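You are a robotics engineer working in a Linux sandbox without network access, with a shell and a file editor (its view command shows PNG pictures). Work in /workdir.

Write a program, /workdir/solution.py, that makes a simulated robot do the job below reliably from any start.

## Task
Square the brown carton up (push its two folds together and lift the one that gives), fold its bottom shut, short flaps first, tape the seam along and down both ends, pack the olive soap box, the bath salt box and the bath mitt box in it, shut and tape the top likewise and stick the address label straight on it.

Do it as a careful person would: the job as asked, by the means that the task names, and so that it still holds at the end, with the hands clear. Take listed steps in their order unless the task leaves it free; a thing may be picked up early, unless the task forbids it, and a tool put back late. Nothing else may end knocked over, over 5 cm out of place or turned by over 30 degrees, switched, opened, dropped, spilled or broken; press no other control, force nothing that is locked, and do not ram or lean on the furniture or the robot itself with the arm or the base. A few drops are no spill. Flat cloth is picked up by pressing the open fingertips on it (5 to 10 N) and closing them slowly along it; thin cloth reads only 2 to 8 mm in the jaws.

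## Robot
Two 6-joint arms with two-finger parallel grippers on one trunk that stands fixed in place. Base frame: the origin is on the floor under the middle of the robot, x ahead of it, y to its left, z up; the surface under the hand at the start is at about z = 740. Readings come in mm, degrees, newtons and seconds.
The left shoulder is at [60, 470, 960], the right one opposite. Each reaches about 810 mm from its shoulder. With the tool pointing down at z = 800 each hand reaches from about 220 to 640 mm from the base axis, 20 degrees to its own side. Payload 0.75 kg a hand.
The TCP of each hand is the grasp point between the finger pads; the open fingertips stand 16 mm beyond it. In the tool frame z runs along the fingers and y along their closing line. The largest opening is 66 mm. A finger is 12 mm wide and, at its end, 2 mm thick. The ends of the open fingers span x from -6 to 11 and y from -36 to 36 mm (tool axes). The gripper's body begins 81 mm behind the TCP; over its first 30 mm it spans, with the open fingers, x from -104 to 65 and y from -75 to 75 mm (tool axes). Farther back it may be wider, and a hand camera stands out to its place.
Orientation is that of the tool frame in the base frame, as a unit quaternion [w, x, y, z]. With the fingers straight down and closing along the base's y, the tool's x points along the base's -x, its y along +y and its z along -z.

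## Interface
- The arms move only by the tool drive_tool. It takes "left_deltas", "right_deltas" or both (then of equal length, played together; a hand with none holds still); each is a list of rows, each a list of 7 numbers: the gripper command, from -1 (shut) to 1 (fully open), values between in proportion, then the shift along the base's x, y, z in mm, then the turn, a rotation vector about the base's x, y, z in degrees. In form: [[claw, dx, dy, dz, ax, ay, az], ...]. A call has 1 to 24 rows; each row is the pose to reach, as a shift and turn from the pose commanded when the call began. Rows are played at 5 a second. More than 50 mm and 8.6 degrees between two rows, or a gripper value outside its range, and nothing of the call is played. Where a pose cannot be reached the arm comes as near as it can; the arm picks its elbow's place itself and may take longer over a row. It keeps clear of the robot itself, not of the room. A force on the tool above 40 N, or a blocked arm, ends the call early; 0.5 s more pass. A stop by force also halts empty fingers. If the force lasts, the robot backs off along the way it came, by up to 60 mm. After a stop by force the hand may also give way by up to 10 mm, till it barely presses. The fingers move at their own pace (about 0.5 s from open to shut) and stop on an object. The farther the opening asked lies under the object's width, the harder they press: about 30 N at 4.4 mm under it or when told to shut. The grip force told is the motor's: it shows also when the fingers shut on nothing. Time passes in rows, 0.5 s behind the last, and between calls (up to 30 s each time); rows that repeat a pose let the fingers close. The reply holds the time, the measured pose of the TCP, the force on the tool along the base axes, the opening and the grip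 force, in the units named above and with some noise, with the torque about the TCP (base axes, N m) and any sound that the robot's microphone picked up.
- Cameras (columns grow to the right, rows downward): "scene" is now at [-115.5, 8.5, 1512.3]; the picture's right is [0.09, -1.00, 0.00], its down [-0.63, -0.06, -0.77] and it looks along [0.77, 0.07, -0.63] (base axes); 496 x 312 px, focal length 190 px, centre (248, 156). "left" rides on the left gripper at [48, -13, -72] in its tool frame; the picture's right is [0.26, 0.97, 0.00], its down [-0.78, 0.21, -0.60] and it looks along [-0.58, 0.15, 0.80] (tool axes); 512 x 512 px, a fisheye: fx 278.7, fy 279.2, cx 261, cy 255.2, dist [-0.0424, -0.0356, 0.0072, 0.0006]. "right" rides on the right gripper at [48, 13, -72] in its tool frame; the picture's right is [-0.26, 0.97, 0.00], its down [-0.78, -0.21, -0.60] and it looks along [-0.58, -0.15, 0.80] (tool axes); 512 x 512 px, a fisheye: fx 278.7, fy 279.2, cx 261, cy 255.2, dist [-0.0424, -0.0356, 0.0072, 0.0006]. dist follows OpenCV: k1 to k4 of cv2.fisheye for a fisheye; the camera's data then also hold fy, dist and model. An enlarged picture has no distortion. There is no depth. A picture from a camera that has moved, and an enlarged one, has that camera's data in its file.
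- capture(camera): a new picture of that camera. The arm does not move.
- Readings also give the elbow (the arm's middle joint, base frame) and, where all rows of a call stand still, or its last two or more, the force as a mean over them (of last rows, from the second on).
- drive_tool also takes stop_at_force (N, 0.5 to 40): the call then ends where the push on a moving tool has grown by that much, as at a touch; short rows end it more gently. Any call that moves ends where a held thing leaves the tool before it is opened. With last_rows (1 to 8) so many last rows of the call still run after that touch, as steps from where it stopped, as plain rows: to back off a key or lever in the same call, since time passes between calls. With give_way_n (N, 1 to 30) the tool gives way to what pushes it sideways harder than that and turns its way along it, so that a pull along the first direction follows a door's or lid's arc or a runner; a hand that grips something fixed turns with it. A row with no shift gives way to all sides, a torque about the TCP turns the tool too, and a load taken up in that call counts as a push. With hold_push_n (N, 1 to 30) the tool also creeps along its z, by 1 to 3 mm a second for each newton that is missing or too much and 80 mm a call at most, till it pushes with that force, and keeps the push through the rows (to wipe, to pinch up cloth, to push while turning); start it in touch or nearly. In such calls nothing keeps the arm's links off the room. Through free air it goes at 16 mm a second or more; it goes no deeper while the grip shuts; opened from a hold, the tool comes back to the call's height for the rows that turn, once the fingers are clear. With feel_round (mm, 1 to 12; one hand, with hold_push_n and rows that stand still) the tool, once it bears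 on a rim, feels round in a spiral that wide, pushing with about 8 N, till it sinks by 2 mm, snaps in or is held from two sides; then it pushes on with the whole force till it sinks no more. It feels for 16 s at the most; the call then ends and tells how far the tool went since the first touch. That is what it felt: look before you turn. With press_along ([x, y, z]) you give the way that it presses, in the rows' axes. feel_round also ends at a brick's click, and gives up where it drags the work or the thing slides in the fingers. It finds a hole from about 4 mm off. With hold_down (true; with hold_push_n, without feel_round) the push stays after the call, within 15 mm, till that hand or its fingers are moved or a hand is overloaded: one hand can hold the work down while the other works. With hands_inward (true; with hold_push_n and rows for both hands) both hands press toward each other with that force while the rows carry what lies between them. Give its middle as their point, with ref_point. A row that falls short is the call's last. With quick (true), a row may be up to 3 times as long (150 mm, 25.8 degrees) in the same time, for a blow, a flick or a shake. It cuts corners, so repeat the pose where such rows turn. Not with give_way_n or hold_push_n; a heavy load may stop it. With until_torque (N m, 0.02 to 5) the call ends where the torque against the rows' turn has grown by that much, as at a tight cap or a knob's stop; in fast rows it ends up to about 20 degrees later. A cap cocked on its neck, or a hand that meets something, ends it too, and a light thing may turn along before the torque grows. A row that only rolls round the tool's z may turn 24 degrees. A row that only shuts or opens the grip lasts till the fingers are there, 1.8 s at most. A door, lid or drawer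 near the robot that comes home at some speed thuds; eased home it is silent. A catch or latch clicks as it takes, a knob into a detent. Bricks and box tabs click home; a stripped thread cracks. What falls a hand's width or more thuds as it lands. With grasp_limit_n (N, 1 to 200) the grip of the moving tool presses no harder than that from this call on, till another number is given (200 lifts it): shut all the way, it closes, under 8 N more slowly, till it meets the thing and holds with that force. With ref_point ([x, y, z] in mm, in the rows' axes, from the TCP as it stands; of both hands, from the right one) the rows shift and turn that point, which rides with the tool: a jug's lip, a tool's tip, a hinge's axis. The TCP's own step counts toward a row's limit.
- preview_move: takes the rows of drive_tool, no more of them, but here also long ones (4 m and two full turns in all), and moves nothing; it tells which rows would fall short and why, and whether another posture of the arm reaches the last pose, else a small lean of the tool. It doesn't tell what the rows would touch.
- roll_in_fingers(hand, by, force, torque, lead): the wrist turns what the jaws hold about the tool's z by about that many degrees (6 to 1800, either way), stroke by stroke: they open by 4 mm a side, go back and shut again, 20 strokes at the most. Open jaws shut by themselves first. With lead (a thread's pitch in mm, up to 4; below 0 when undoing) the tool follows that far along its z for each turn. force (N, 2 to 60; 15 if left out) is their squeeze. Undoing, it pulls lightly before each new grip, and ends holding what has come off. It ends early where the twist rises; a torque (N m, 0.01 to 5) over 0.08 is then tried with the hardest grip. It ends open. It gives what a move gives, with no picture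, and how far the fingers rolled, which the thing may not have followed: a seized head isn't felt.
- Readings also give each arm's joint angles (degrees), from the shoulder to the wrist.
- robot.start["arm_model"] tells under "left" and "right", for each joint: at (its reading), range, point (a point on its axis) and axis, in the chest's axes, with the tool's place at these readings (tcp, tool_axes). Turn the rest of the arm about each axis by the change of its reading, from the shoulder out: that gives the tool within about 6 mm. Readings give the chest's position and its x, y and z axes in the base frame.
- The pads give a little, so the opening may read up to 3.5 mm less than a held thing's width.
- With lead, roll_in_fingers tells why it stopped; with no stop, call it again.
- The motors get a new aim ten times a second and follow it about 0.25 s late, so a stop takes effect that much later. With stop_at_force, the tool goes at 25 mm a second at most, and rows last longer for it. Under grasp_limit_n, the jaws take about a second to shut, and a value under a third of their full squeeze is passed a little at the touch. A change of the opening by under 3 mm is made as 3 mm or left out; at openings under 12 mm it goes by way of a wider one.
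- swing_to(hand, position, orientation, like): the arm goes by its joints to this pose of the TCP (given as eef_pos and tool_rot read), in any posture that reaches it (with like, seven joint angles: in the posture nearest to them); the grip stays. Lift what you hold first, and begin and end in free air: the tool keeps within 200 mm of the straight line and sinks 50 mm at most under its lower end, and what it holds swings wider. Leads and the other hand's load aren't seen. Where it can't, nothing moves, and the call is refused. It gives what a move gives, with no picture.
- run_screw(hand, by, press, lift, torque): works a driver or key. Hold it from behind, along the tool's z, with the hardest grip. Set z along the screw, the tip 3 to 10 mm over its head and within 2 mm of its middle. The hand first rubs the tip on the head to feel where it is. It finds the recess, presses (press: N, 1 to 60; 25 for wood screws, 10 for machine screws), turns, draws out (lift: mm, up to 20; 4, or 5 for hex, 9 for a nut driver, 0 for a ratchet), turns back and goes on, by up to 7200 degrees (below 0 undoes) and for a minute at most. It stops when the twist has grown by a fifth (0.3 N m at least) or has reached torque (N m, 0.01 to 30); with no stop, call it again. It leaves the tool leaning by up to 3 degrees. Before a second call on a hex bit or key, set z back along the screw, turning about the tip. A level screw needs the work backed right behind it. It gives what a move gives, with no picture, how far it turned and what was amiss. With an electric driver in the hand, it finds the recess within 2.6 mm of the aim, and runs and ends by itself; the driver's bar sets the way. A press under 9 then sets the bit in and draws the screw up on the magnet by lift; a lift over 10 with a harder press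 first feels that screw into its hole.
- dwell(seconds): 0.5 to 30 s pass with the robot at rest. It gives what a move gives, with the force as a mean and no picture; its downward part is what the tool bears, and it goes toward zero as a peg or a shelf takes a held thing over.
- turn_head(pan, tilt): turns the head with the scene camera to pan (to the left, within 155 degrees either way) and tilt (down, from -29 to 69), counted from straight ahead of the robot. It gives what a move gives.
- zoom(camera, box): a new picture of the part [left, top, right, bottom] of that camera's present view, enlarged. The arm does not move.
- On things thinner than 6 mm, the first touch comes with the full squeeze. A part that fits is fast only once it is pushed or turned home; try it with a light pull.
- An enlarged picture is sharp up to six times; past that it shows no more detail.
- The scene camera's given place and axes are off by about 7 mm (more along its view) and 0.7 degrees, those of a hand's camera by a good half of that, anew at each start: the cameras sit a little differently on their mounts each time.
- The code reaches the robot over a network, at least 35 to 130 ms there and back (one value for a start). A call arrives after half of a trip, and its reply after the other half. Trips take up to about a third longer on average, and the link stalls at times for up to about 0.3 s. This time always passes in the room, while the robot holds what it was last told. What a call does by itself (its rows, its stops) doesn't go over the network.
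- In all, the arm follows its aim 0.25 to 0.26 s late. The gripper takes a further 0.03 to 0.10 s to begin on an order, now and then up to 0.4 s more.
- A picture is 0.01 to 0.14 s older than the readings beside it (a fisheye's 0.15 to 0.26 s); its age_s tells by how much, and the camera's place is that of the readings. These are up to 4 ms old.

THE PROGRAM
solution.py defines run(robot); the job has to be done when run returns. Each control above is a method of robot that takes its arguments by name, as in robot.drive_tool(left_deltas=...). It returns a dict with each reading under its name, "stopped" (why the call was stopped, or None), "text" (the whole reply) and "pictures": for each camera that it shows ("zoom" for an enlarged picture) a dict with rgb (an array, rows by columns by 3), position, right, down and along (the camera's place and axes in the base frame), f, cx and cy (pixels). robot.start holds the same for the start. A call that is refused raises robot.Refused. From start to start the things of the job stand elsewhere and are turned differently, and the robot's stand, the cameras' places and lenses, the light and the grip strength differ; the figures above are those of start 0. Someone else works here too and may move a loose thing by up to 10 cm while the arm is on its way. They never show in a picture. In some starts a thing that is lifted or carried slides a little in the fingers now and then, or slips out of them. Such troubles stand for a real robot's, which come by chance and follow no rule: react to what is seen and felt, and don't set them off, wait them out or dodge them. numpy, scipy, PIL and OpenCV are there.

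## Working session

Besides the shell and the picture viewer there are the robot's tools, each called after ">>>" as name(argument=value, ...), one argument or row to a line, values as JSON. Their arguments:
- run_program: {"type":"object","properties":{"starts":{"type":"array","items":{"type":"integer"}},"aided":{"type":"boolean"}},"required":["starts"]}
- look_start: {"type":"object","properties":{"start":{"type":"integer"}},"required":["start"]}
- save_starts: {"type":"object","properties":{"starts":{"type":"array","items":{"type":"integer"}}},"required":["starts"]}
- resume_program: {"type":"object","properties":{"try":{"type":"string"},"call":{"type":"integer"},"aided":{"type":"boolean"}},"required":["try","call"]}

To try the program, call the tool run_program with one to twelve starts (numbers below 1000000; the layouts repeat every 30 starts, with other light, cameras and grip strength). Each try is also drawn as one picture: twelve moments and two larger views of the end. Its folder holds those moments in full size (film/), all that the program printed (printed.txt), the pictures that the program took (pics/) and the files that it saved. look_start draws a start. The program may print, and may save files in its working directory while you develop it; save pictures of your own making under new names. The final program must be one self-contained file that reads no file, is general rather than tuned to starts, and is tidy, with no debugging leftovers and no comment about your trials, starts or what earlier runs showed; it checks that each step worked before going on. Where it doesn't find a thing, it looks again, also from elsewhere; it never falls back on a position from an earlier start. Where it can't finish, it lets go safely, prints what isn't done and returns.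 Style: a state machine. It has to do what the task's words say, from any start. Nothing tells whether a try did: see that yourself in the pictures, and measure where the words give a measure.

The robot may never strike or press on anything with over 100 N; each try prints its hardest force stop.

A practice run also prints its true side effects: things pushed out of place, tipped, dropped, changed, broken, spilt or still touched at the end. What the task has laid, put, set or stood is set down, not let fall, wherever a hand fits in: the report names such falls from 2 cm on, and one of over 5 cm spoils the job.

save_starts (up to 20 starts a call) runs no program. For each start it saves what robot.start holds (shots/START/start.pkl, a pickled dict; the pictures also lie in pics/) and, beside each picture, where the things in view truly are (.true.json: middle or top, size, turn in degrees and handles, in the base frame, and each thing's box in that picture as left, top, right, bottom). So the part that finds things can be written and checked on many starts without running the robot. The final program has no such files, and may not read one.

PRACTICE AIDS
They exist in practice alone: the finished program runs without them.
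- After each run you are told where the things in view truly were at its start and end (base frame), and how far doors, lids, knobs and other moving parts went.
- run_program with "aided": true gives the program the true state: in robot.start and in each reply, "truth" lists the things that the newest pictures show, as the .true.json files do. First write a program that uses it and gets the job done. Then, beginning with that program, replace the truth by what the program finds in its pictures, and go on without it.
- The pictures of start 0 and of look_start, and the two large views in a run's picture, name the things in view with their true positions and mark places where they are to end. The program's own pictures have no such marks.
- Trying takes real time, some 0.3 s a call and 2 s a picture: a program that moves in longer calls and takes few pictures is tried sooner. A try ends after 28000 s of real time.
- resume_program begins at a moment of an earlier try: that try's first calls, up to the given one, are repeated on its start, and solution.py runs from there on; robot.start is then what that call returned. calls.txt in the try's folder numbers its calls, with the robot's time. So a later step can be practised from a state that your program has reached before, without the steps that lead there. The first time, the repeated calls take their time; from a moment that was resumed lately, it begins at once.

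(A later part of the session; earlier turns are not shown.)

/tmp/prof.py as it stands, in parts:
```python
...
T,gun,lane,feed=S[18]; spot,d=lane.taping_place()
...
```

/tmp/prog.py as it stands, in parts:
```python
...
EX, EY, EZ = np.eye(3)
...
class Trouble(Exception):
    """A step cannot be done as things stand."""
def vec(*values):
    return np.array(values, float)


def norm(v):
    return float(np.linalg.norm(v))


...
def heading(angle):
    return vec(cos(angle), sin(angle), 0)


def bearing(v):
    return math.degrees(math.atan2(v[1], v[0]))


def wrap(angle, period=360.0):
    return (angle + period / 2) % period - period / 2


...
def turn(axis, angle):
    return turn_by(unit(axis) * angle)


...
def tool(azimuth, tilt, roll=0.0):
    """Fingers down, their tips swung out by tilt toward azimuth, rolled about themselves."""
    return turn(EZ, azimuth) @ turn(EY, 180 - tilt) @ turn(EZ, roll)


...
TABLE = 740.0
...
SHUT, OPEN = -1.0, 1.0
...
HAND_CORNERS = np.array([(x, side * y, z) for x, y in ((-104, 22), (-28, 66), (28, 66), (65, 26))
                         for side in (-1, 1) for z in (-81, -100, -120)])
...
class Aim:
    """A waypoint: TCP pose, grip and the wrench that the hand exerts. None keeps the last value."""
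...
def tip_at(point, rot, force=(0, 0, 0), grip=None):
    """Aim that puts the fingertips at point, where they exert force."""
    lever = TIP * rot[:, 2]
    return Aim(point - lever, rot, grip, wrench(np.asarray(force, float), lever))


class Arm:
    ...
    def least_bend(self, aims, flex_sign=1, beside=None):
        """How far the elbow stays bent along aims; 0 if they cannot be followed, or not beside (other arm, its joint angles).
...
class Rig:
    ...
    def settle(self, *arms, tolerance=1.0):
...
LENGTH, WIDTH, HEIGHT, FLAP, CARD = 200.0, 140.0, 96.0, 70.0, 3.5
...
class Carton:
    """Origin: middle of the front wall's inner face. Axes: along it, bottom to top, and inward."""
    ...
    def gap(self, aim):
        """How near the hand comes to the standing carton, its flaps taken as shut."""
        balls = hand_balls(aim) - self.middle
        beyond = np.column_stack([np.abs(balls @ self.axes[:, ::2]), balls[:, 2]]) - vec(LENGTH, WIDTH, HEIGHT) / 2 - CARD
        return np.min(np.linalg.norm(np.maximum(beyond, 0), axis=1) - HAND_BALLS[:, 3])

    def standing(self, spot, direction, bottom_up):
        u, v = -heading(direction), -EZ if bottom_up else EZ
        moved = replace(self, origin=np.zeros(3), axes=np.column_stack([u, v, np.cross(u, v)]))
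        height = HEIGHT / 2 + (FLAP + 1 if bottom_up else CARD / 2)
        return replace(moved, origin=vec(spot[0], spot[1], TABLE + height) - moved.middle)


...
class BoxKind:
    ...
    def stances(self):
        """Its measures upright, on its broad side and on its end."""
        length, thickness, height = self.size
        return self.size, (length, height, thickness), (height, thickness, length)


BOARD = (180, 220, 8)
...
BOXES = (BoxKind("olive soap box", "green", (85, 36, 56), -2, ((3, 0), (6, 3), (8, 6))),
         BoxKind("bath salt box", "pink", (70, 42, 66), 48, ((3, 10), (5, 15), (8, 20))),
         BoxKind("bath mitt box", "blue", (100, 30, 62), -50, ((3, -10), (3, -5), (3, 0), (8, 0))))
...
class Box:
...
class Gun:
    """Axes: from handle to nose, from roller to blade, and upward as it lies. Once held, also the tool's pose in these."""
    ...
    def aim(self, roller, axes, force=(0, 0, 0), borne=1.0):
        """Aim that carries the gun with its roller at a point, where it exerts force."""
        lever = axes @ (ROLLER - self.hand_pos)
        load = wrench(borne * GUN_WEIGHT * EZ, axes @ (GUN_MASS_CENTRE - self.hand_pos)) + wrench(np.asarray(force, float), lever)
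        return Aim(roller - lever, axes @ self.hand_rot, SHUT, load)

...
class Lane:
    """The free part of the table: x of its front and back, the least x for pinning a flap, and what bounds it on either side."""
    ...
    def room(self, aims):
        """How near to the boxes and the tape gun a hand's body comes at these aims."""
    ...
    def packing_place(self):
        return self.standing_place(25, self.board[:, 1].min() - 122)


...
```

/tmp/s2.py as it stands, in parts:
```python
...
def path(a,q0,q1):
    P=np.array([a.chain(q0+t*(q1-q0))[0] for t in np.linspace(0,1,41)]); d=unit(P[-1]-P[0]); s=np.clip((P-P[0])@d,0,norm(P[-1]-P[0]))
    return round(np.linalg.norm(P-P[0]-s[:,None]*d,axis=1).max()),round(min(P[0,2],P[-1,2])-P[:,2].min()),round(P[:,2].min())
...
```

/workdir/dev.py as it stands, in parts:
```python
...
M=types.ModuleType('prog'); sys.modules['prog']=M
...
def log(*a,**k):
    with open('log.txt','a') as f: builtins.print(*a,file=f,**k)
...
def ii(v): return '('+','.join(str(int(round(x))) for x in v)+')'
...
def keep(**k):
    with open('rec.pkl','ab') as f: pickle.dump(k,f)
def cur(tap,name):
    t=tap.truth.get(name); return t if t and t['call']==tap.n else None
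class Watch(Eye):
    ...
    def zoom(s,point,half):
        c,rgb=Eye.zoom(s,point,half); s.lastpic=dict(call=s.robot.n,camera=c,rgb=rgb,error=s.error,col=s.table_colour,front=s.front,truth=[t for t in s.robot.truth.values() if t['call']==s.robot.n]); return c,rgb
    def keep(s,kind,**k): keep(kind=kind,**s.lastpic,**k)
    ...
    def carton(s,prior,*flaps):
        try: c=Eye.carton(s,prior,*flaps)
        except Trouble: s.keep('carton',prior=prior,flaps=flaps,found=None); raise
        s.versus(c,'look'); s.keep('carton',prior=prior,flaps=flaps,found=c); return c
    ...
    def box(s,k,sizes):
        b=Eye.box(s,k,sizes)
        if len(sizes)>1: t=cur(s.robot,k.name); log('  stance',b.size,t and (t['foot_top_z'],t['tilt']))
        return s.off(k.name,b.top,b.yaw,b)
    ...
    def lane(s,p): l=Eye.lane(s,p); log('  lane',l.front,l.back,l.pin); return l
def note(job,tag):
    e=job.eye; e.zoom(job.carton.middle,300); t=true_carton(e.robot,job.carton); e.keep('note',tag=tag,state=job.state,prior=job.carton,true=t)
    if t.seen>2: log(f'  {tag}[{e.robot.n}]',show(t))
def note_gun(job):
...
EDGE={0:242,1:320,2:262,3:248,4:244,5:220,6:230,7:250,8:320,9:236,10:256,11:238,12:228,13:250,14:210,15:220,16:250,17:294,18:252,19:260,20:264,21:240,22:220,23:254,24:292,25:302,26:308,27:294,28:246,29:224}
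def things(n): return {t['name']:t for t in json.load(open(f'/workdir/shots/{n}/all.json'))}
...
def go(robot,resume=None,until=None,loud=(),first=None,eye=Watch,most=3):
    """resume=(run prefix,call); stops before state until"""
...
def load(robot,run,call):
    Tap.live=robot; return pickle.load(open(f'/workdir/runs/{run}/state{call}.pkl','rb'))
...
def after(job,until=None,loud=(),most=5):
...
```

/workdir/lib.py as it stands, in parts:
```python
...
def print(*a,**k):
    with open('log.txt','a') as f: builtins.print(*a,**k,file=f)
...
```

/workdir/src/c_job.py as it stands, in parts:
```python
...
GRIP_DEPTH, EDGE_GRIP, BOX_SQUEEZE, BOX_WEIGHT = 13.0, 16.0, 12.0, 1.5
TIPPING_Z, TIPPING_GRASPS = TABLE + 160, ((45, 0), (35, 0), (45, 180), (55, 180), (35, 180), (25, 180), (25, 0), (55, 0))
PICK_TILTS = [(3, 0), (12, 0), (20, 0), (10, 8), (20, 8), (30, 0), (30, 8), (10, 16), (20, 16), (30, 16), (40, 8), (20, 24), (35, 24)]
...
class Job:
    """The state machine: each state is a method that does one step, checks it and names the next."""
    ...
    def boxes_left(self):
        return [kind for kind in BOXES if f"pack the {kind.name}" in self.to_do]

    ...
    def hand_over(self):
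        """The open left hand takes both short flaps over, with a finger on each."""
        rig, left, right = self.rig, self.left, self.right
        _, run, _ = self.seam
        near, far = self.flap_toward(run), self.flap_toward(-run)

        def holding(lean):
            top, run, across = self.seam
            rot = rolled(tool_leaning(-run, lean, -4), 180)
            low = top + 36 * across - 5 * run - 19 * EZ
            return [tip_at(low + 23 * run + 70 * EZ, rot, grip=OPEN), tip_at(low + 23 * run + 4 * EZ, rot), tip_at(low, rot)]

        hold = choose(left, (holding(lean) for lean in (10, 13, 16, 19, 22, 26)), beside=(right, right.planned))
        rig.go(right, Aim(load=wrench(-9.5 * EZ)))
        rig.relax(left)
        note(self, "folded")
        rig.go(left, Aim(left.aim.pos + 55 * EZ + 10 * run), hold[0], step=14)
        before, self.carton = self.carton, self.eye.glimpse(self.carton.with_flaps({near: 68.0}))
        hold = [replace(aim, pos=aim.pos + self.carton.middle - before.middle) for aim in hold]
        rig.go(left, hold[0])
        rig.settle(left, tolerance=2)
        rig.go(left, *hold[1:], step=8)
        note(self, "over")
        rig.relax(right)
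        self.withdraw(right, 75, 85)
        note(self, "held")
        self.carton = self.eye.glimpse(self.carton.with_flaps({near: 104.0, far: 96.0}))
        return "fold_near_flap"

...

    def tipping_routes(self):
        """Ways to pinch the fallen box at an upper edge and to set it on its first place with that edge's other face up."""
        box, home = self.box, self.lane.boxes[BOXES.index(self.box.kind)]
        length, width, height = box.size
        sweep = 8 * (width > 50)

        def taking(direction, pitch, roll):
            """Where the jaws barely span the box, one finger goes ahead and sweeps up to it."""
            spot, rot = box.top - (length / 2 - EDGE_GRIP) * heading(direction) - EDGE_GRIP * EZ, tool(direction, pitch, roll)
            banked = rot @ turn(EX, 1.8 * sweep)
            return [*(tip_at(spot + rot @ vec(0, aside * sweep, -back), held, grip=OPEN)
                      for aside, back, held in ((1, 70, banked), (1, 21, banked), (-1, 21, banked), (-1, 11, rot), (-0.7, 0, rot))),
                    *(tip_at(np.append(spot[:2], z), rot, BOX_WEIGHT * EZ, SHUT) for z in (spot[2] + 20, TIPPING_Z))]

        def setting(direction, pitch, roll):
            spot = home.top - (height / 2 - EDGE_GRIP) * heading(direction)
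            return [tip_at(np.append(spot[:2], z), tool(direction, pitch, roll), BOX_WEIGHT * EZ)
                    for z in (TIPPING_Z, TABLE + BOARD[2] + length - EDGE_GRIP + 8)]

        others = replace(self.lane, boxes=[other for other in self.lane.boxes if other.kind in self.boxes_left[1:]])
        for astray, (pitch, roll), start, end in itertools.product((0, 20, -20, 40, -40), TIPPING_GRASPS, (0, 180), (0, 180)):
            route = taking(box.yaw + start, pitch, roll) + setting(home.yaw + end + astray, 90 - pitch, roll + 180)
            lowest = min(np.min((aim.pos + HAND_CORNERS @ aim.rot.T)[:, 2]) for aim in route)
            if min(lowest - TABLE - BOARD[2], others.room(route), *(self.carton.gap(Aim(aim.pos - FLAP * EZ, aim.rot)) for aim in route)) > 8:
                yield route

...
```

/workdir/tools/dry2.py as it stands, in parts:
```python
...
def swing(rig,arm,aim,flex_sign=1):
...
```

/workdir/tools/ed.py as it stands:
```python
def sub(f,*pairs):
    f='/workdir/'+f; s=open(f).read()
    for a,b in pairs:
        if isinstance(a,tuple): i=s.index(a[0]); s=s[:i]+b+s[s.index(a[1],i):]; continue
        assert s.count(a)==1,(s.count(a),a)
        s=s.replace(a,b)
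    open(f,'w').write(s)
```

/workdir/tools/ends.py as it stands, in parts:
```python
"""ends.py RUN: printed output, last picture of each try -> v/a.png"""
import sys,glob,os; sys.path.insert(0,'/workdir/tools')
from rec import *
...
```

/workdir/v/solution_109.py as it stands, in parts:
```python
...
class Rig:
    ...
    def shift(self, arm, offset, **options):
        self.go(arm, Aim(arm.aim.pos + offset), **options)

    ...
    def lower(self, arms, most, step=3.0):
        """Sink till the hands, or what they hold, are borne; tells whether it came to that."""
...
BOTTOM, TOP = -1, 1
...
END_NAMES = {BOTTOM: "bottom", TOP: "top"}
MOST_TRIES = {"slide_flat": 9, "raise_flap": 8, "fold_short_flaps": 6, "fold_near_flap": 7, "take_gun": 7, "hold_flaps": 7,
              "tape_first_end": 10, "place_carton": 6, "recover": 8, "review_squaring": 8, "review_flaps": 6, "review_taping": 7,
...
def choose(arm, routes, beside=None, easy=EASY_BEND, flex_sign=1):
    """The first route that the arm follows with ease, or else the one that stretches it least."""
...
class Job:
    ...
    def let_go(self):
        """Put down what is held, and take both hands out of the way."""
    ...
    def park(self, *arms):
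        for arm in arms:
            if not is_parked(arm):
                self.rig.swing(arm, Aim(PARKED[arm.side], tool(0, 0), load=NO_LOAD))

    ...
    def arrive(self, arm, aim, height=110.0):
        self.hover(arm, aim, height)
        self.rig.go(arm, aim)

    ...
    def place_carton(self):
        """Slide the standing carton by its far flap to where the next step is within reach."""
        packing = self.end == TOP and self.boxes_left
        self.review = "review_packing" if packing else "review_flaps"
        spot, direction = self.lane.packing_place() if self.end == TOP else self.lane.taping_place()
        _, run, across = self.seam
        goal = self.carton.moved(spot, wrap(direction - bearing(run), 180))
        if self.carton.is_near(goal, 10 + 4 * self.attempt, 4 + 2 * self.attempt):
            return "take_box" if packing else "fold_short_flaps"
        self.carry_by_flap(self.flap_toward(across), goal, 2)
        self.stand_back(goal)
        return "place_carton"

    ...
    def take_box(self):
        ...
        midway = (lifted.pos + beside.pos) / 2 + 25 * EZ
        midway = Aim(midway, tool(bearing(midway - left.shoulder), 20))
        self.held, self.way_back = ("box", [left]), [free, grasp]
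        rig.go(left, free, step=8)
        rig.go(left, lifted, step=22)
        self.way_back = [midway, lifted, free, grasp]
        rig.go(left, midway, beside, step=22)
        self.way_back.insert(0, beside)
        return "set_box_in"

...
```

```bash
cd /workdir && python3 - <<'E'
import sys; sys.path.insert(0,'/workdir/tools')
from ed import sub
sub('src/c_job.py',
(("    def tipping_routes(self):","        rig.settle(left, tolerance=2)\n        rig.go(left, *entering"),
'''    def plan_tipping(self):
        """A way to pinch the fallen box at an upper edge and set it on its first place with that edge's other face up."""
        box, home = self.box, self.lane.boxes[BOXES.index(self.box.kind)]
        length, width, height = box.size
        others = replace(self.lane, boxes=[other for other in self.lane.boxes if other.kind in self.boxes_left[1:]])
        sweep = 8 * (width > 50)

        def taking(direction, pitch, roll):
            """Where the jaws barely span the box, one finger goes ahead and sweeps up to it."""
            spot, rot = box.top - (length / 2 - EDGE_GRIP) * heading(direction) - EDGE_GRIP * EZ, tool(direction, pitch, roll)
            banked = rot @ turn(EX, 1.8 * sweep)
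            entering = [tip_at(spot + rot @ vec(0, aside * sweep, -back), held, grip=OPEN)
                        for aside, back, held in ((1, 60, banked), (1, 21, banked), (-1, 21, banked), (-1, 11, rot), (-0.7, 0, rot))]
            return [replace(entering[0], pos=entering[0].pos + 50 * EZ), *entering,
                    *(tip_at(np.append(spot[:2], z), rot, BOX_WEIGHT * EZ, SHUT) for z in (spot[2] + 20, TIPPING_Z))]

        def setting(direction, pitch, roll):
            spot = home.top - (height / 2 - EDGE_GRIP) * heading(direction)
            return [tip_at(np.append(spot[:2], z), tool(direction, pitch, roll), BOX_WEIGHT * EZ)
                    for z in (TIPPING_Z, TABLE + BOARD[2] + length - EDGE_GRIP + 8)]

        def is_free(aim):
            lowest = np.min((aim.pos + HAND_CORNERS @ aim.rot.T)[:, 2])
            return min(lowest - TABLE - BOARD[2], others.room([aim]), self.carton.gap(Aim(aim.pos - FLAP * EZ, aim.rot))) > 8

        asides = (0, 20, -20, 40, -40, 60, -60, 80, -80)[:5 if others.boxes and height > 80 else None]
        for aside, (pitch, roll), start, end in itertools.product(asides, TIPPING_GRASPS, (0, 180), (0, 180)):
            route = taking(box.yaw + start, pitch, roll) + setting(home.yaw + end + aside, 90 - pitch, roll + 180)
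            for sign in (1, -1) * all(map(is_free, route)):
                if self.left.least_bend(route, sign) > 44:
                    return route, sign
        raise Trouble(f"the fallen {box.kind.name} is out of reach")

    def tip_box(self):
        """A fallen box is tipped a quarter turn: from its broad side onto its end, and from there upright."""
        rig, left = self.rig, self.left
        (above, before, *entering, grasp, free, lifted, turned, low), sign = self.plan_tipping()
        rig.swing(left, above, sign)
        rig.go(left, before)
'''),
("((45, 0), (35, 0), (45, 180), (55, 180), (35, 180), (25, 180), (25, 0), (55, 0))","list(itertools.product((45, 35, 55, 25, 65, 15), (0, 180)))"))
E
cat > /tmp/reach.py <<'E'
import sys,time; sys.path.insert(0,'/workdir/tools')
from rec import *
from multiprocessing import Pool
class Fake:
    def __init__(s,st): s.start=st
def one(n):
    st=pickle.load(open(f'/workdir/shots/{n}/start.pkl','rb')); T=things(n); r=np.random.default_rng(n)
    j=Job(Fake(st)); g=T['red tape gun']
    j.lane=Lane(EDGE[n],EDGE[n]+425,340,Gun(vec(*g['centre']),turn(EZ,g['yaw'])),[Box(k,k.size,vec(*T[k.name]['centre'][:2],748+k.size[2]),T[k.name]['yaw']) for k in BOXES])
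    j.carton=Carton(np.zeros(3),np.eye(3),90).standing(*j.lane.packing_place(),False); out=[]
    for i,side in ((0,0),(2,1),(2,-1)):
        k=BOXES[i]; j.to_do=[f'pack the {b.name}' for b in BOXES[i:]]; h=j.lane.boxes[i]
        size=k.stances[1]; side=side or np.sign((h.top-j.lane.boxes[1].top)@heading(h.yaw+90))
        j.box=Box(k,size,np.append((h.top+(side*40*heading(h.yaw+90)+r.normal(size=3)*8))[:2],744+size[2]),h.yaw+r.normal()*10); o=''
        for s in (1,2):
            rad=j.box.top-j.left.shoulder
            try: route,sg=j.plan_tipping()
            except Trouble: o+=f'FAIL{s}(r{norm(rad[:2]):.0f},y{j.box.top[1]:.0f},{wrap(j.box.yaw-bearing(rad),180):.0f})'; break
            o+=f"{np.degrees(np.arccos(-route[5].rot[2,2])):.0f}{'+-'[sg<0]} "
            j.box=Box(k,k.stances[2],np.append(h.top[:2],744+k.size[0]),bearing(route[-1].rot[:,1]))
        out.append(o)
    return n,out
if __name__=='__main__':
  with Pool(2) as P:
    for o in P.map(one,range(30)): print(*o)
E
time python3 /tmp/reach.py
```

```text
0 ['45+ 45+ ', '45- 45+ ', '45- 45+ ']
1 ['45- 45+ ', '45- 45+ ', '45- 45+ ']
2 ['45+ 45+ ', '25+ 45+ ', '45- 45+ ']
3 ['45+ 45+ ', '25+ 35+ ', '45+ 55+ ']
4 ['45+ 55+ ', '45+ 45+ ', '15+ 45+ ']
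5 ['45+ 45+ ', '15+ 45+ ', '45- 45+ ']
6 ['45+ 45+ ', '35- 45+ ', '35- 45+ ']
7 ['45+ 45+ ', '45+ 45+ ', '45+ 45+ ']
8 ['45- 45+ ', '35+ 35+ ', '45- 35+ ']
9 ['FAIL1(r525,y154,33)', '15+ 65+ ', '35- 65+ ']
10 ['45+ 45+ ', '45+ 45+ ', '45+ 45+ ']
11 ['15+ 45+ ', 'FAIL1(r532,y166,33)', '35- 45+ ']
12 ['45+ 45+ ', '45+ 35+ ', '45+ 35+ ']
13 ['45- 45+ ', '45+ 45+ ', '45- 45+ ']
14 ['35+ 45+ ', '35+ 45+ ', '35+ 45+ ']
15 ['FAIL1(r329,y231,12)', '35+ 45- ', '45- 45- ']
16 ['45- 45+ ', '15+ 45+ ', '35- 45+ ']
17 ['45+ 45+ ', '35- 45+ ', '45- 45+ ']
18 ['45- 45+ ', '45- 45+ ', '45- 45+ ']
19 ['45+ 45+ ', '45- 45+ ', '45+ 45+ ']
20 ['45- 45+ ', '45- 45+ ', '15+ 45+ ']
21 ['45+ 45+ ', '45+ 45+ ', '45+ 45+ ']
22 ['45- 55+ ', '45- 45+ ', '45- 45+ ']
23 ['45+ 45+ ', '45+ 45+ ', '45+ 45+ ']
24 ['FAIL1(r640,y471,-80)', '45+ 45+ ', '45+ 45+ ']
25 ['45- 35- ', '45- 45+ ', '45- 45+ ']
26 ['45+ 45+ ', '45- 45+ ', '45+ 45+ ']
27 ['45- 45+ ', '35- 65+ ', '35+ 65+ ']
28 ['FAIL1(r577,y383,-82)', '45+ 45+ ', '45+ 45+ ']
29 ['45+ 15+ ', '45+ 45+ ', '45+ 45+ ']
real	0m7.086s
user	0m12.672s
sys	0m0.143s
```

```bash
cd /workdir && cat >> dev.py <<'E'
def box_truth(job,tag):
    k=job.boxes_left[0]; e=job.eye; e.zoom(job.box.top if job.box and job.box.kind==k else job.lane.boxes[BOXES.index(k)].top,190); t=cur(e.robot,k.name); e.keep('boxnote',tag=tag)
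    log(f'  {tag}[{e.robot.n}]',t and (ii(t['centre']),t['yaw'],t['foot_top_z'],t['tilt']),'w',job.left.width)
def topple(job,side=0):
    """practice only: push the next box over"""
    rig,left=job.rig,job.left; k=job.boxes_left[0]; job.box=box=job.eye.box(k,[k.size]); d=heading(box.yaw+90)
    d=d*(side or np.sign((box.top-job.lane.boxes[min(BOXES.index(k)+1,2)].top)@d) or 1); out=bearing(box.top-left.shoulder); p=box.top-7*EZ; t=k.size[1]/2
    a,b,c=choose(left,([tip_at(p-(t+12)*d+40*EZ,r,grip=SHUT),tip_at(p-(t+12)*d,r),tip_at(p+(t+14)*d,r)] for tilt in(3,12,22,32) for r in[tool(out,tilt)]))
    job.arrive(left,a,50); rig.go(left,b,c,step=8); rig.shift(left,70*EZ); job.park(left); box_truth(job,'toppled')
def dispose(job):
    rig,left=job.rig,job.left; k=job.boxes_left[0]; p=vec(360,110+0*k.slot,0)+BOXES.index(k)*vec(0,-70,0)
    rig.go(left,tip_at(p+950*EZ,tool(-20,10)),tip_at(p+(752+k.size[2])*EZ,tool(-20,10))); rig.lower([left],30); rig.grip(left,OPEN,grasp_limit_n=200); job.held=None; rig.shift(left,90*EZ); job.park(left)
def practise_tipping(robot,which):
    job=go(robot,until='slide_flat'); job.end=TOP; job.carton=Carton(np.zeros(3),np.eye(3),90).standing(*job.lane.packing_place(),False); job.review='take_box'
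    gb=M.Job.grip_box
    def grip(j):
        try: gb(j)
        finally: box_truth(j,'gripped')
    M.Job.grip_box=grip
    for i,k in enumerate(BOXES):
        job.to_do=[f'pack the {b.name}' for b in BOXES[i:]]; job.tries.clear()
        try:
            if i in which: topple(job,which[i]); job.tries['take_box',len(job.to_do)]=1
        except Trouble as e: log('!! topple',e); job.let_go()
        job.state='take_box'; after(job,until='set_box_in',most=3)
        if job.state=='set_box_in': dispose(job)
        else:
            job.let_go(); log('!! NOT TAKEN',k.name)
E
cat > solution.py <<'E'
import sys; sys.path.insert(0,'/workdir')
from dev import *
def run(robot):
    r=np.random.default_rng(int(abs(robot.start['right_eef_pos'][1])*10))
    practise_tipping(robot,{**({0:0} if r.random()<.6 else {}),**({1:0} if r.random()<.35 else {}),2:int(r.choice((-1,1)))})
E
python3 -c "import dev" && echo ok
```

```text
ok
```

>>> run_program(
  starts=[811171,2,3,7,16,27],
  aided=true,
)

```text
start 811171: the program ran to its end; ended at 298 s after 202 calls; force stops 0; side effects: none; picture: runs/111_start811171/film.png
truly, at the start (base frame, mm): olive soap box middle [603.0, 348.0, 776.0], turned 19.0 degrees; brown carton inside top [472.0, 128.0, 813.0], turned -95.0 degrees; bath salt box middle [616.0, 435.0, 781.0], turned 19.0 degrees; bath mitt box middle [558.0, 497.0, 779.0], turned 19.0 degrees; address label middle [478.0, -431.0, 815.0], turned -99.0 degrees; brown carton back bottom flap middle [417.0, -7.0, 751.0], turned to 0.0 degrees (shut 90.0, open 0.0); brown carton back wall middle [500.0, -15.0, 751.0], turned to 178.0 degrees (shut 90.0, open 0.0); brown carton front bottom flap middle [430.0, 132.0, 742.0], turned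 to 0.0 degrees (shut 90.0, open 0.0); brown carton left bottom flap middle [437.0, 161.0, 748.0], turned to 0.0 degrees (shut 90.0, open 0.0); brown carton back top flap middle [584.0, -23.0, 751.0], turned to 0.0 degrees (shut 90.0, open 0.0); brown carton left wall middle [516.0, 154.0, 748.0], turned to 2.0 degrees (shut 90.0, open 0.0); brown carton front top flap middle [597.0, 116.0, 742.0], turned to 0.0 degrees (shut 90.0, open 0.0); red tape gun middle [531.0, -242.0, 769.0], turned -1.0 degrees; brown carton left top flap middle [596.0, 147.0, 748.0], turned to 0.0 degrees (shut 90.0, open 0.0); gift board middle [597.0, 428.0, 744.0], turned 19.0 degrees
truly, at the end (base frame, mm): olive soap box middle [351.0, 111.0, 773.0], turned -22.0 degrees; brown carton inside top [473.0, 127.0, 813.0], turned -95.0 degrees; bath salt box middle [349.0, 40.0, 773.0], turned -21.0 degrees; bath mitt box middle [347.0, -28.0, 778.0], turned -20.0 degrees; address label middle [478.0, -431.0, 815.0], turned -99.0 degrees
truly, parts that move: brown carton back bottom flap turns from 90 (shut) to 0 (open) degrees: 0 at the start, 0 to 0.7 on the way, 0.5 at the end; brown carton back wall turns from 90 (shut) to 0 (open) degrees: 178 at the start, 178 to 178 on the way, 178 at the end; brown carton front bottom flap turns from 90 (shut) to 0 (open) degrees: 0 at the start, 0 to 0.1 on the way, 0 at the end; brown carton left bottom flap turns from 90 (shut) to 0 (open) degrees: 0 at the start, 0 to 0.4 on the way, 0.4 at the end; brown carton back top flap turns from 90 (shut) to 0 (open) degrees: 0 at the start, 0 to 0 on the way, 0 at the end; brown carton left wall turns from 90 (shut) to 0 (open) degrees: 2 at the start, 2 to 2 on the way, 2 at the end; brown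 carton front top flap turns from 90 (shut) to 0 (open) degrees: 0 at the start, 0 to 0 on the way, 0 at the end; brown carton left top flap turns from 90 (shut) to 0 (open) degrees: 0 at the start, 0 to 0 on the way, 0 at the end

start 2: the program ran to its end; ended at 250 s after 201 calls; force stops 0; side effects: parcel mitt on the floor; picture: runs/111_start2/film.png
truly, at the start (base frame, mm): olive soap box middle [475.0, 310.0, 776.0], turned 98.0 degrees; brown carton inside top [437.0, 89.0, 813.0], turned -108.0 degrees; bath salt box middle [393.0, 339.0, 781.0], turned 98.0 degrees; bath mitt box middle [320.0, 294.0, 779.0], turned 98.0 degrees; address label middle [467.0, -453.0, 815.0], turned -77.0 degrees; brown carton back bottom flap middle [355.0, -32.0, 751.0], turned to 0.0 degrees (shut 90.0, open 0.0); brown carton back wall middle [435.0, -57.0, 751.0], turned to 178.0 degrees (shut 90.0, open 0.0); gift board middle [395.0, 320.0, 744.0], turned 98.0 degrees; brown carton front bottom flap middle [398.0, 102.0, 742.0], turned to 0.0 degrees (shut 90.0, open 0.0); brown carton back top flap middle [515.0, -82.0, 751.0], turned to 0.0 degrees (shut 90.0, open 0.0); brown carton left bottom flap middle [411.0, 129.0, 748.0], turned to 0.0 degrees (shut 90.0, open 0.0); brown carton left wall middle [487.0, 105.0, 748.0], turned to 2.0 degrees (shut 90.0, open 0.0); brown carton front top flap middle [557.0, 51.0, 742.0], turned to 0.0 degrees (shut 90.0, open 0.0); brown carton left top flap middle [563.0, 81.0, 748.0], turned to 0.0 degrees (shut 90.0, open 0.0); red tape gun middle [479.0, -286.0, 769.0], turned -3.0 degrees; carton leaflet middle [779.0, -36.0, 873.0], turned -96.0 degrees
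truly, at the end (base frame, mm): olive soap box middle [345.0, 109.0, 775.0], turned -21.0 degrees; brown carton inside top [438.0, 88.0, 813.0], turned -108.0 degrees; bath salt box middle [356.0, 37.0, 785.0], turned 159.0 degrees; bath mitt box middle [330.0, 125.0, 15.0], turned 0.0 degrees; address label middle [467.0, -453.0, 815.0], turned -77.0 degrees
truly, parts that move: brown carton back bottom flap turns from 90 (shut) to 0 (open) degrees: 0 at the start, 0 to 0.6 on the way, 0.5 at the end; brown carton back wall turns from 90 (shut) to 0 (open) degrees: 178 at the start, 178 to 178 on the way, 178 at the end; brown carton front bottom flap turns from 90 (shut) to 0 (open) degrees: 0 at the start, 0 to 0 on the way, 0 at the end; brown carton back top flap turns from 90 (shut) to 0 (open) degrees: 0 at the start, 0 to 0 on the way, 0 at the end; brown carton left bottom flap turns from 90 (shut) to 0 (open) degrees: 0 at the start, 0 to 0.6 on the way, 0.4 at the end; brown carton left wall turns from 90 (shut) to 0 (open) degrees: 2 at the start, 2 to 2 on the way, 2 at the end; brown carton front top flap turns from 90 (shut) to 0 (open) degrees: 0 at the start, 0 to 0 on the way, 0 at the end; brown carton left top flap turns from 90 (shut) to 0 (open) degrees: 0 at the start, 0 to 0 on the way, 0 at the end

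start 3: the program ran to its end; ended at 260 s after 179 calls; force stops 0; side effects: none; picture: runs/111_start3/film.png
truly, at the start (base frame, mm): olive soap box middle [395.0, 375.0, 776.0], turned -132.0 degrees; brown carton inside top [439.0, 23.0, 813.0], turned -89.0 degrees; bath salt box middle [426.0, 293.0, 781.0], turned -132.0 degrees; bath mitt box middle [507.0, 267.0, 779.0], turned -132.0 degrees; address label middle [475.0, -552.0, 815.0], turned -69.0 degrees; brown carton back bottom flap middle [400.0, -118.0, 751.0], turned to 0.0 degrees (shut 90.0, open 0.0); brown carton back wall middle [484.0, -116.0, 751.0], turned to 178.0 degrees (shut 90.0, open 0.0); brown carton front bottom flap middle [397.0, 22.0, 742.0], turned to 0.0 degrees (shut 90.0, open 0.0); brown carton left bottom flap middle [400.0, 52.0, 748.0], turned to 0.0 degrees (shut 90.0, open 0.0); brown carton left wall middle [480.0, 54.0, 748.0], turned to 2.0 degrees (shut 90.0, open 0.0); brown carton back top flap middle [568.0, -114.0, 751.0], turned to 0.0 degrees (shut 90.0, open 0.0); red tape gun middle [432.0, -338.0, 769.0], turned -8.0 degrees; gift board middle [439.0, 308.0, 744.0], turned -132.0 degrees; brown carton front top flap middle [565.0, 26.0, 742.0], turned to 0.0 degrees (shut 90.0, open 0.0); brown carton left top flap middle [560.0, 56.0, 748.0], turned to 0.0 degrees (shut 90.0, open 0.0)
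truly, at the end (base frame, mm): olive soap box middle [349.0, 112.0, 774.0], turned 160.0 degrees; brown carton inside top [439.0, 23.0, 814.0], turned -89.0 degrees; bath salt box middle [351.0, 44.0, 780.0], turned 163.0 degrees; bath mitt box middle [344.0, -26.0, 780.0], turned 161.0 degrees; address label middle [475.0, -552.0, 815.0], turned -69.0 degrees; label feeder middle [511.0, -538.0, 777.0], turned -69.0 degrees
truly, parts that move: brown carton back bottom flap turns from 90 (shut) to 0 (open) degrees: 0 at the start, 0 to 0.6 on the way, 0.5 at the end; brown carton back wall turns from 90 (shut) to 0 (open) degrees: 178 at the start, 178 to 178 on the way, 178 at the end; brown carton front bottom flap turns from 90 (shut) to 0 (open) degrees: 0 at the start, 0 to 0 on the way, -0 at the end; brown carton left bottom flap turns from 90 (shut) to 0 (open) degrees: 0 at the start, 0 to 0.6 on the way, 0.5 at the end; brown carton left wall turns from 90 (shut) to 0 (open) degrees: 2 at the start, 2 to 2 on the way, 2 at the end; brown carton back top flap turns from 90 (shut) to 0 (open) degrees: 0 at the start, 0 to 0 on the way, 0 at the end; brown carton front top flap turns from 90 (shut) to 0 (open) degrees: 0 at the start, 0 to 0 on the way, 0 at the end; brown carton left top flap turns from 90 (shut) to 0 (open) degrees: 0 at the start, 0 to 0 on the way, 0 at the end

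start 7: the program ran to its end; ended at 371 s after 248 calls; force stops 0; side effects: none; picture: runs/111_start7/film.png
truly, at the start (base frame, mm): brown carton middle [480.0, 144.0, 742.0], turned -90.0 degrees; olive soap box middle [377.0, 542.0, 776.0], turned -126.0 degrees; brown carton inside top [438.0, 144.0, 813.0], turned -90.0 degrees; bath salt box middle [416.0, 464.0, 781.0], turned -126.0 degrees; bath mitt box middle [499.0, 446.0, 779.0], turned -126.0 degrees; address label middle [435.0, -373.0, 815.0], turned -91.0 degrees; brown carton back bottom flap middle [395.0, 5.0, 751.0], turned to 0.0 degrees (shut 90.0, open 0.0); brown carton front bottom flap middle [396.0, 145.0, 742.0], turned to 0.0 degrees (shut 90.0, open 0.0); brown carton left bottom flap middle [400.0, 175.0, 748.0], turned to 0.0 degrees (shut 90.0, open 0.0); brown carton back wall middle [479.0, 4.0, 751.0], turned to 178.0 degrees (shut 90.0, open 0.0); brown carton left wall middle [480.0, 174.0, 748.0], turned to 2.0 degrees (shut 90.0, open 0.0); gift board middle [428.0, 480.0, 744.0], turned -126.0 degrees; brown carton back top flap middle [563.0, 4.0, 751.0], turned to 0.0 degrees (shut 90.0, open 0.0); red tape gun middle [497.0, -172.0, 769.0], turned -4.0 degrees; brown carton front top flap middle [564.0, 144.0, 742.0], turned to 0.0 degrees (shut 90.0, open 0.0); brown carton left top flap middle [560.0, 174.0, 748.0], turned to 0.0 degrees (shut 90.0, open 0.0)
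truly, at the end (base frame, mm): brown carton middle [480.0, 144.0, 742.0], turned -90.0 degrees; olive soap box middle [354.0, 110.0, 778.0], turned -19.0 degrees; brown carton inside top [438.0, 144.0, 813.0], turned -90.0 degrees; bath salt box middle [365.0, 39.0, 785.0], turned 159.0 degrees; bath mitt box middle [352.0, -30.0, 781.0], turned 160.0 degrees; address label middle [435.0, -373.0, 815.0], turned -91.0 degrees; gift board middle [428.0, 480.0, 744.0], turned -126.0 degrees
truly, parts that move: brown carton back bottom flap turns from 90 (shut) to 0 (open) degrees: 0 at the start, 0 to 0.7 on the way, 0.6 at the end; brown carton front bottom flap turns from 90 (shut) to 0 (open) degrees: 0 at the start, 0 to 0.1 on the way, -0 at the end; brown carton left bottom flap turns from 90 (shut) to 0 (open) degrees: 0 at the start, 0 to 0.4 on the way, 0.4 at the end; brown carton back wall turns from 90 (shut) to 0 (open) degrees: 178 at the start, 178 to 178 on the way, 178 at the end; brown carton left wall turns from 90 (shut) to 0 (open) degrees: 2 at the start, 2 to 2 on the way, 2 at the end; brown carton back top flap turns from 90 (shut) to 0 (open) degrees: 0 at the start, 0 to 0 on the way, 0 at the end; brown carton front top flap turns from 90 (shut) to 0 (open) degrees: 0 at the start, 0 to 0 on the way, -0 at the end; brown carton left top flap turns from 90 (shut) to 0 (open) degrees: 0 at the start, 0 to 0 on the way, 0 at the end

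start 16: the program ran to its end; ended at 259 s after 184 calls; force stops 0; side effects: none; picture: runs/111_start16/film.png
truly, at the start (base frame, mm): brown carton middle [400.0, 15.0, 742.0], turned -64.0 degrees; olive soap box middle [431.0, 401.0, 776.0], turned -169.0 degrees; brown carton inside top [362.0, -4.0, 813.0], turned -64.0 degrees; bath salt box middle [407.0, 317.0, 781.0], turned -169.0 degrees; bath mitt box middle [457.0, 247.0, 779.0], turned -169.0 degrees; address label middle [439.0, -510.0, 815.0], turned -118.0 degrees; brown carton back bottom flap middle [387.0, -148.0, 751.0], turned to 0.0 degrees (shut 90.0, open 0.0); brown carton front bottom flap middle [325.0, -23.0, 742.0], turned to 0.0 degrees (shut 90.0, open 0.0); brown carton left top flap middle [459.0, 77.0, 748.0], turned to 0.0 degrees (shut 90.0, open 0.0); brown carton left bottom flap middle [315.0, 6.0, 748.0], turned to 0.0 degrees (shut 90.0, open 0.0); brown carton left wall middle [387.0, 42.0, 748.0], turned to 2.0 degrees (shut 90.0, open 0.0); brown carton back wall middle [462.0, -111.0, 751.0], turned to 178.0 degrees (shut 90.0, open 0.0); gift board middle [427.0, 320.0, 744.0], turned -169.0 degrees; brown carton front top flap middle [475.0, 52.0, 742.0], turned to 0.0 degrees (shut 90.0, open 0.0); brown carton back top flap middle [537.0, -74.0, 751.0], turned to 0.0 degrees (shut 90.0, open 0.0); red tape gun middle [441.0, -326.0, 769.0], turned -11.0 degrees
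truly, at the end (base frame, mm): brown carton middle [400.0, 14.0, 742.0], turned -64.0 degrees; olive soap box middle [348.0, 119.0, 773.0], turned 162.0 degrees; brown carton inside top [362.0, -4.0, 813.0], turned -64.0 degrees; bath salt box middle [357.0, 43.0, 782.0], turned 161.0 degrees; bath mitt box middle [471.0, 182.0, 759.0], turned -169.0 degrees; address label middle [439.0, -510.0, 815.0], turned -118.0 degrees; label feeder middle [473.0, -528.0, 777.0], turned -118.0 degrees
truly, parts that move: brown carton back bottom flap turns from 90 (shut) to 0 (open) degrees: 0 at the start, 0 to 0 on the way, -0 at the end; brown carton front bottom flap turns from 90 (shut) to 0 (open) degrees: 0 at the start, 0 to 0 on the way, 0 at the end; brown carton left top flap turns from 90 (shut) to 0 (open) degrees: 0 at the start, 0 to 0.4 on the way, 0.4 at the end; brown carton left bottom flap turns from 90 (shut) to 0 (open) degrees: 0 at the start, 0 to 0.4 on the way, 0.3 at the end; brown carton left wall turns from 90 (shut) to 0 (open) degrees: 2 at the start, 2 to 2 on the way, 2 at the end; brown carton back wall turns from 90 (shut) to 0 (open) degrees: 178 at the start, 178 to 178 on the way, 178 at the end; brown carton front top flap turns from 90 (shut) to 0 (open) degrees: 0 at the start, 0 to 0 on the way, 0 at the end; brown carton back top flap turns from 90 (shut) to 0 (open) degrees: 0 at the start, 0 to 0 on the way, 0 at the end

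start 27: the program ran to its end; ended at 406 s after 262 calls; force stops 0; side effects: none; picture: runs/111_start27/film.png
truly, at the start (base frame, mm): brown carton middle [497.0, 167.0, 742.0], turned -85.0 degrees; olive soap box middle [502.0, 553.0, 776.0], turned 170.0 degrees; brown carton inside top [455.0, 164.0, 813.0], turned -85.0 degrees; bath salt box middle [450.0, 483.0, 781.0], turned 170.0 degrees; bath mitt box middle [471.0, 401.0, 779.0], turned 170.0 degrees; address label middle [506.0, -309.0, 815.0], turned -102.0 degrees; brown carton back bottom flap middle [425.0, 21.0, 751.0], turned to 0.0 degrees (shut 90.0, open 0.0); brown carton front bottom flap middle [414.0, 160.0, 742.0], turned to 0.0 degrees (shut 90.0, open 0.0); brown carton left bottom flap middle [415.0, 191.0, 748.0], turned to 0.0 degrees (shut 90.0, open 0.0); brown carton back wall middle [509.0, 28.0, 751.0], turned to 178.0 degrees (shut 90.0, open 0.0); gift board middle [469.0, 480.0, 744.0], turned 170.0 degrees; brown carton left wall middle [495.0, 197.0, 748.0], turned to 2.0 degrees (shut 90.0, open 0.0); red tape gun middle [512.0, -141.0, 769.0], turned 10.0 degrees; brown carton back top flap middle [592.0, 35.0, 751.0], turned to 0.0 degrees (shut 90.0, open 0.0); brown carton front top flap middle [581.0, 174.0, 742.0], turned to 0.0 degrees (shut 90.0, open 0.0); brown carton left top flap middle [574.0, 204.0, 748.0], turned to 0.0 degrees (shut 90.0, open 0.0)
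truly, at the end (base frame, mm): brown carton middle [498.0, 167.0, 742.0], turned -85.0 degrees; olive soap box middle [349.0, 113.0, 775.0], turned 161.0 degrees; brown carton inside top [456.0, 164.0, 814.0], turned -85.0 degrees; bath salt box middle [351.0, 50.0, 779.0], turned 173.0 degrees; bath mitt box middle [346.0, -28.0, 777.0], turned -20.0 degrees; address label middle [506.0, -309.0, 815.0], turned -102.0 degrees; gift board middle [470.0, 481.0, 744.0], turned 170.0 degrees
truly, parts that move: brown carton back bottom flap turns from 90 (shut) to 0 (open) degrees: 0 at the start, 0 to 3.2 on the way, 0.8 at the end; brown carton front bottom flap turns from 90 (shut) to 0 (open) degrees: 0 at the start, 0 to 1.1 on the way, 1.1 at the end; brown carton left bottom flap turns from 90 (shut) to 0 (open) degrees: 0 at the start, -0.6 to 0 on the way, -0.6 at the end; brown carton back wall turns from 90 (shut) to 0 (open) degrees: 178 at the start, 178 to 178 on the way, 178 at the end; brown carton left wall turns from 90 (shut) to 0 (open) degrees: 2 at the start, 2 to 2 on the way, 2 at the end; brown carton back top flap turns from 90 (shut) to 0 (open) degrees: 0 at the start, 0 to 0 on the way, 0 at the end; brown carton front top flap turns from 90 (shut) to 0 (open) degrees: 0 at the start, 0 to 0.3 on the way, 0.2 at the end; brown carton left top flap turns from 90 (shut) to 0 (open) degrees: 0 at the start, 0 to 0 on the way, 0 at the end
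```

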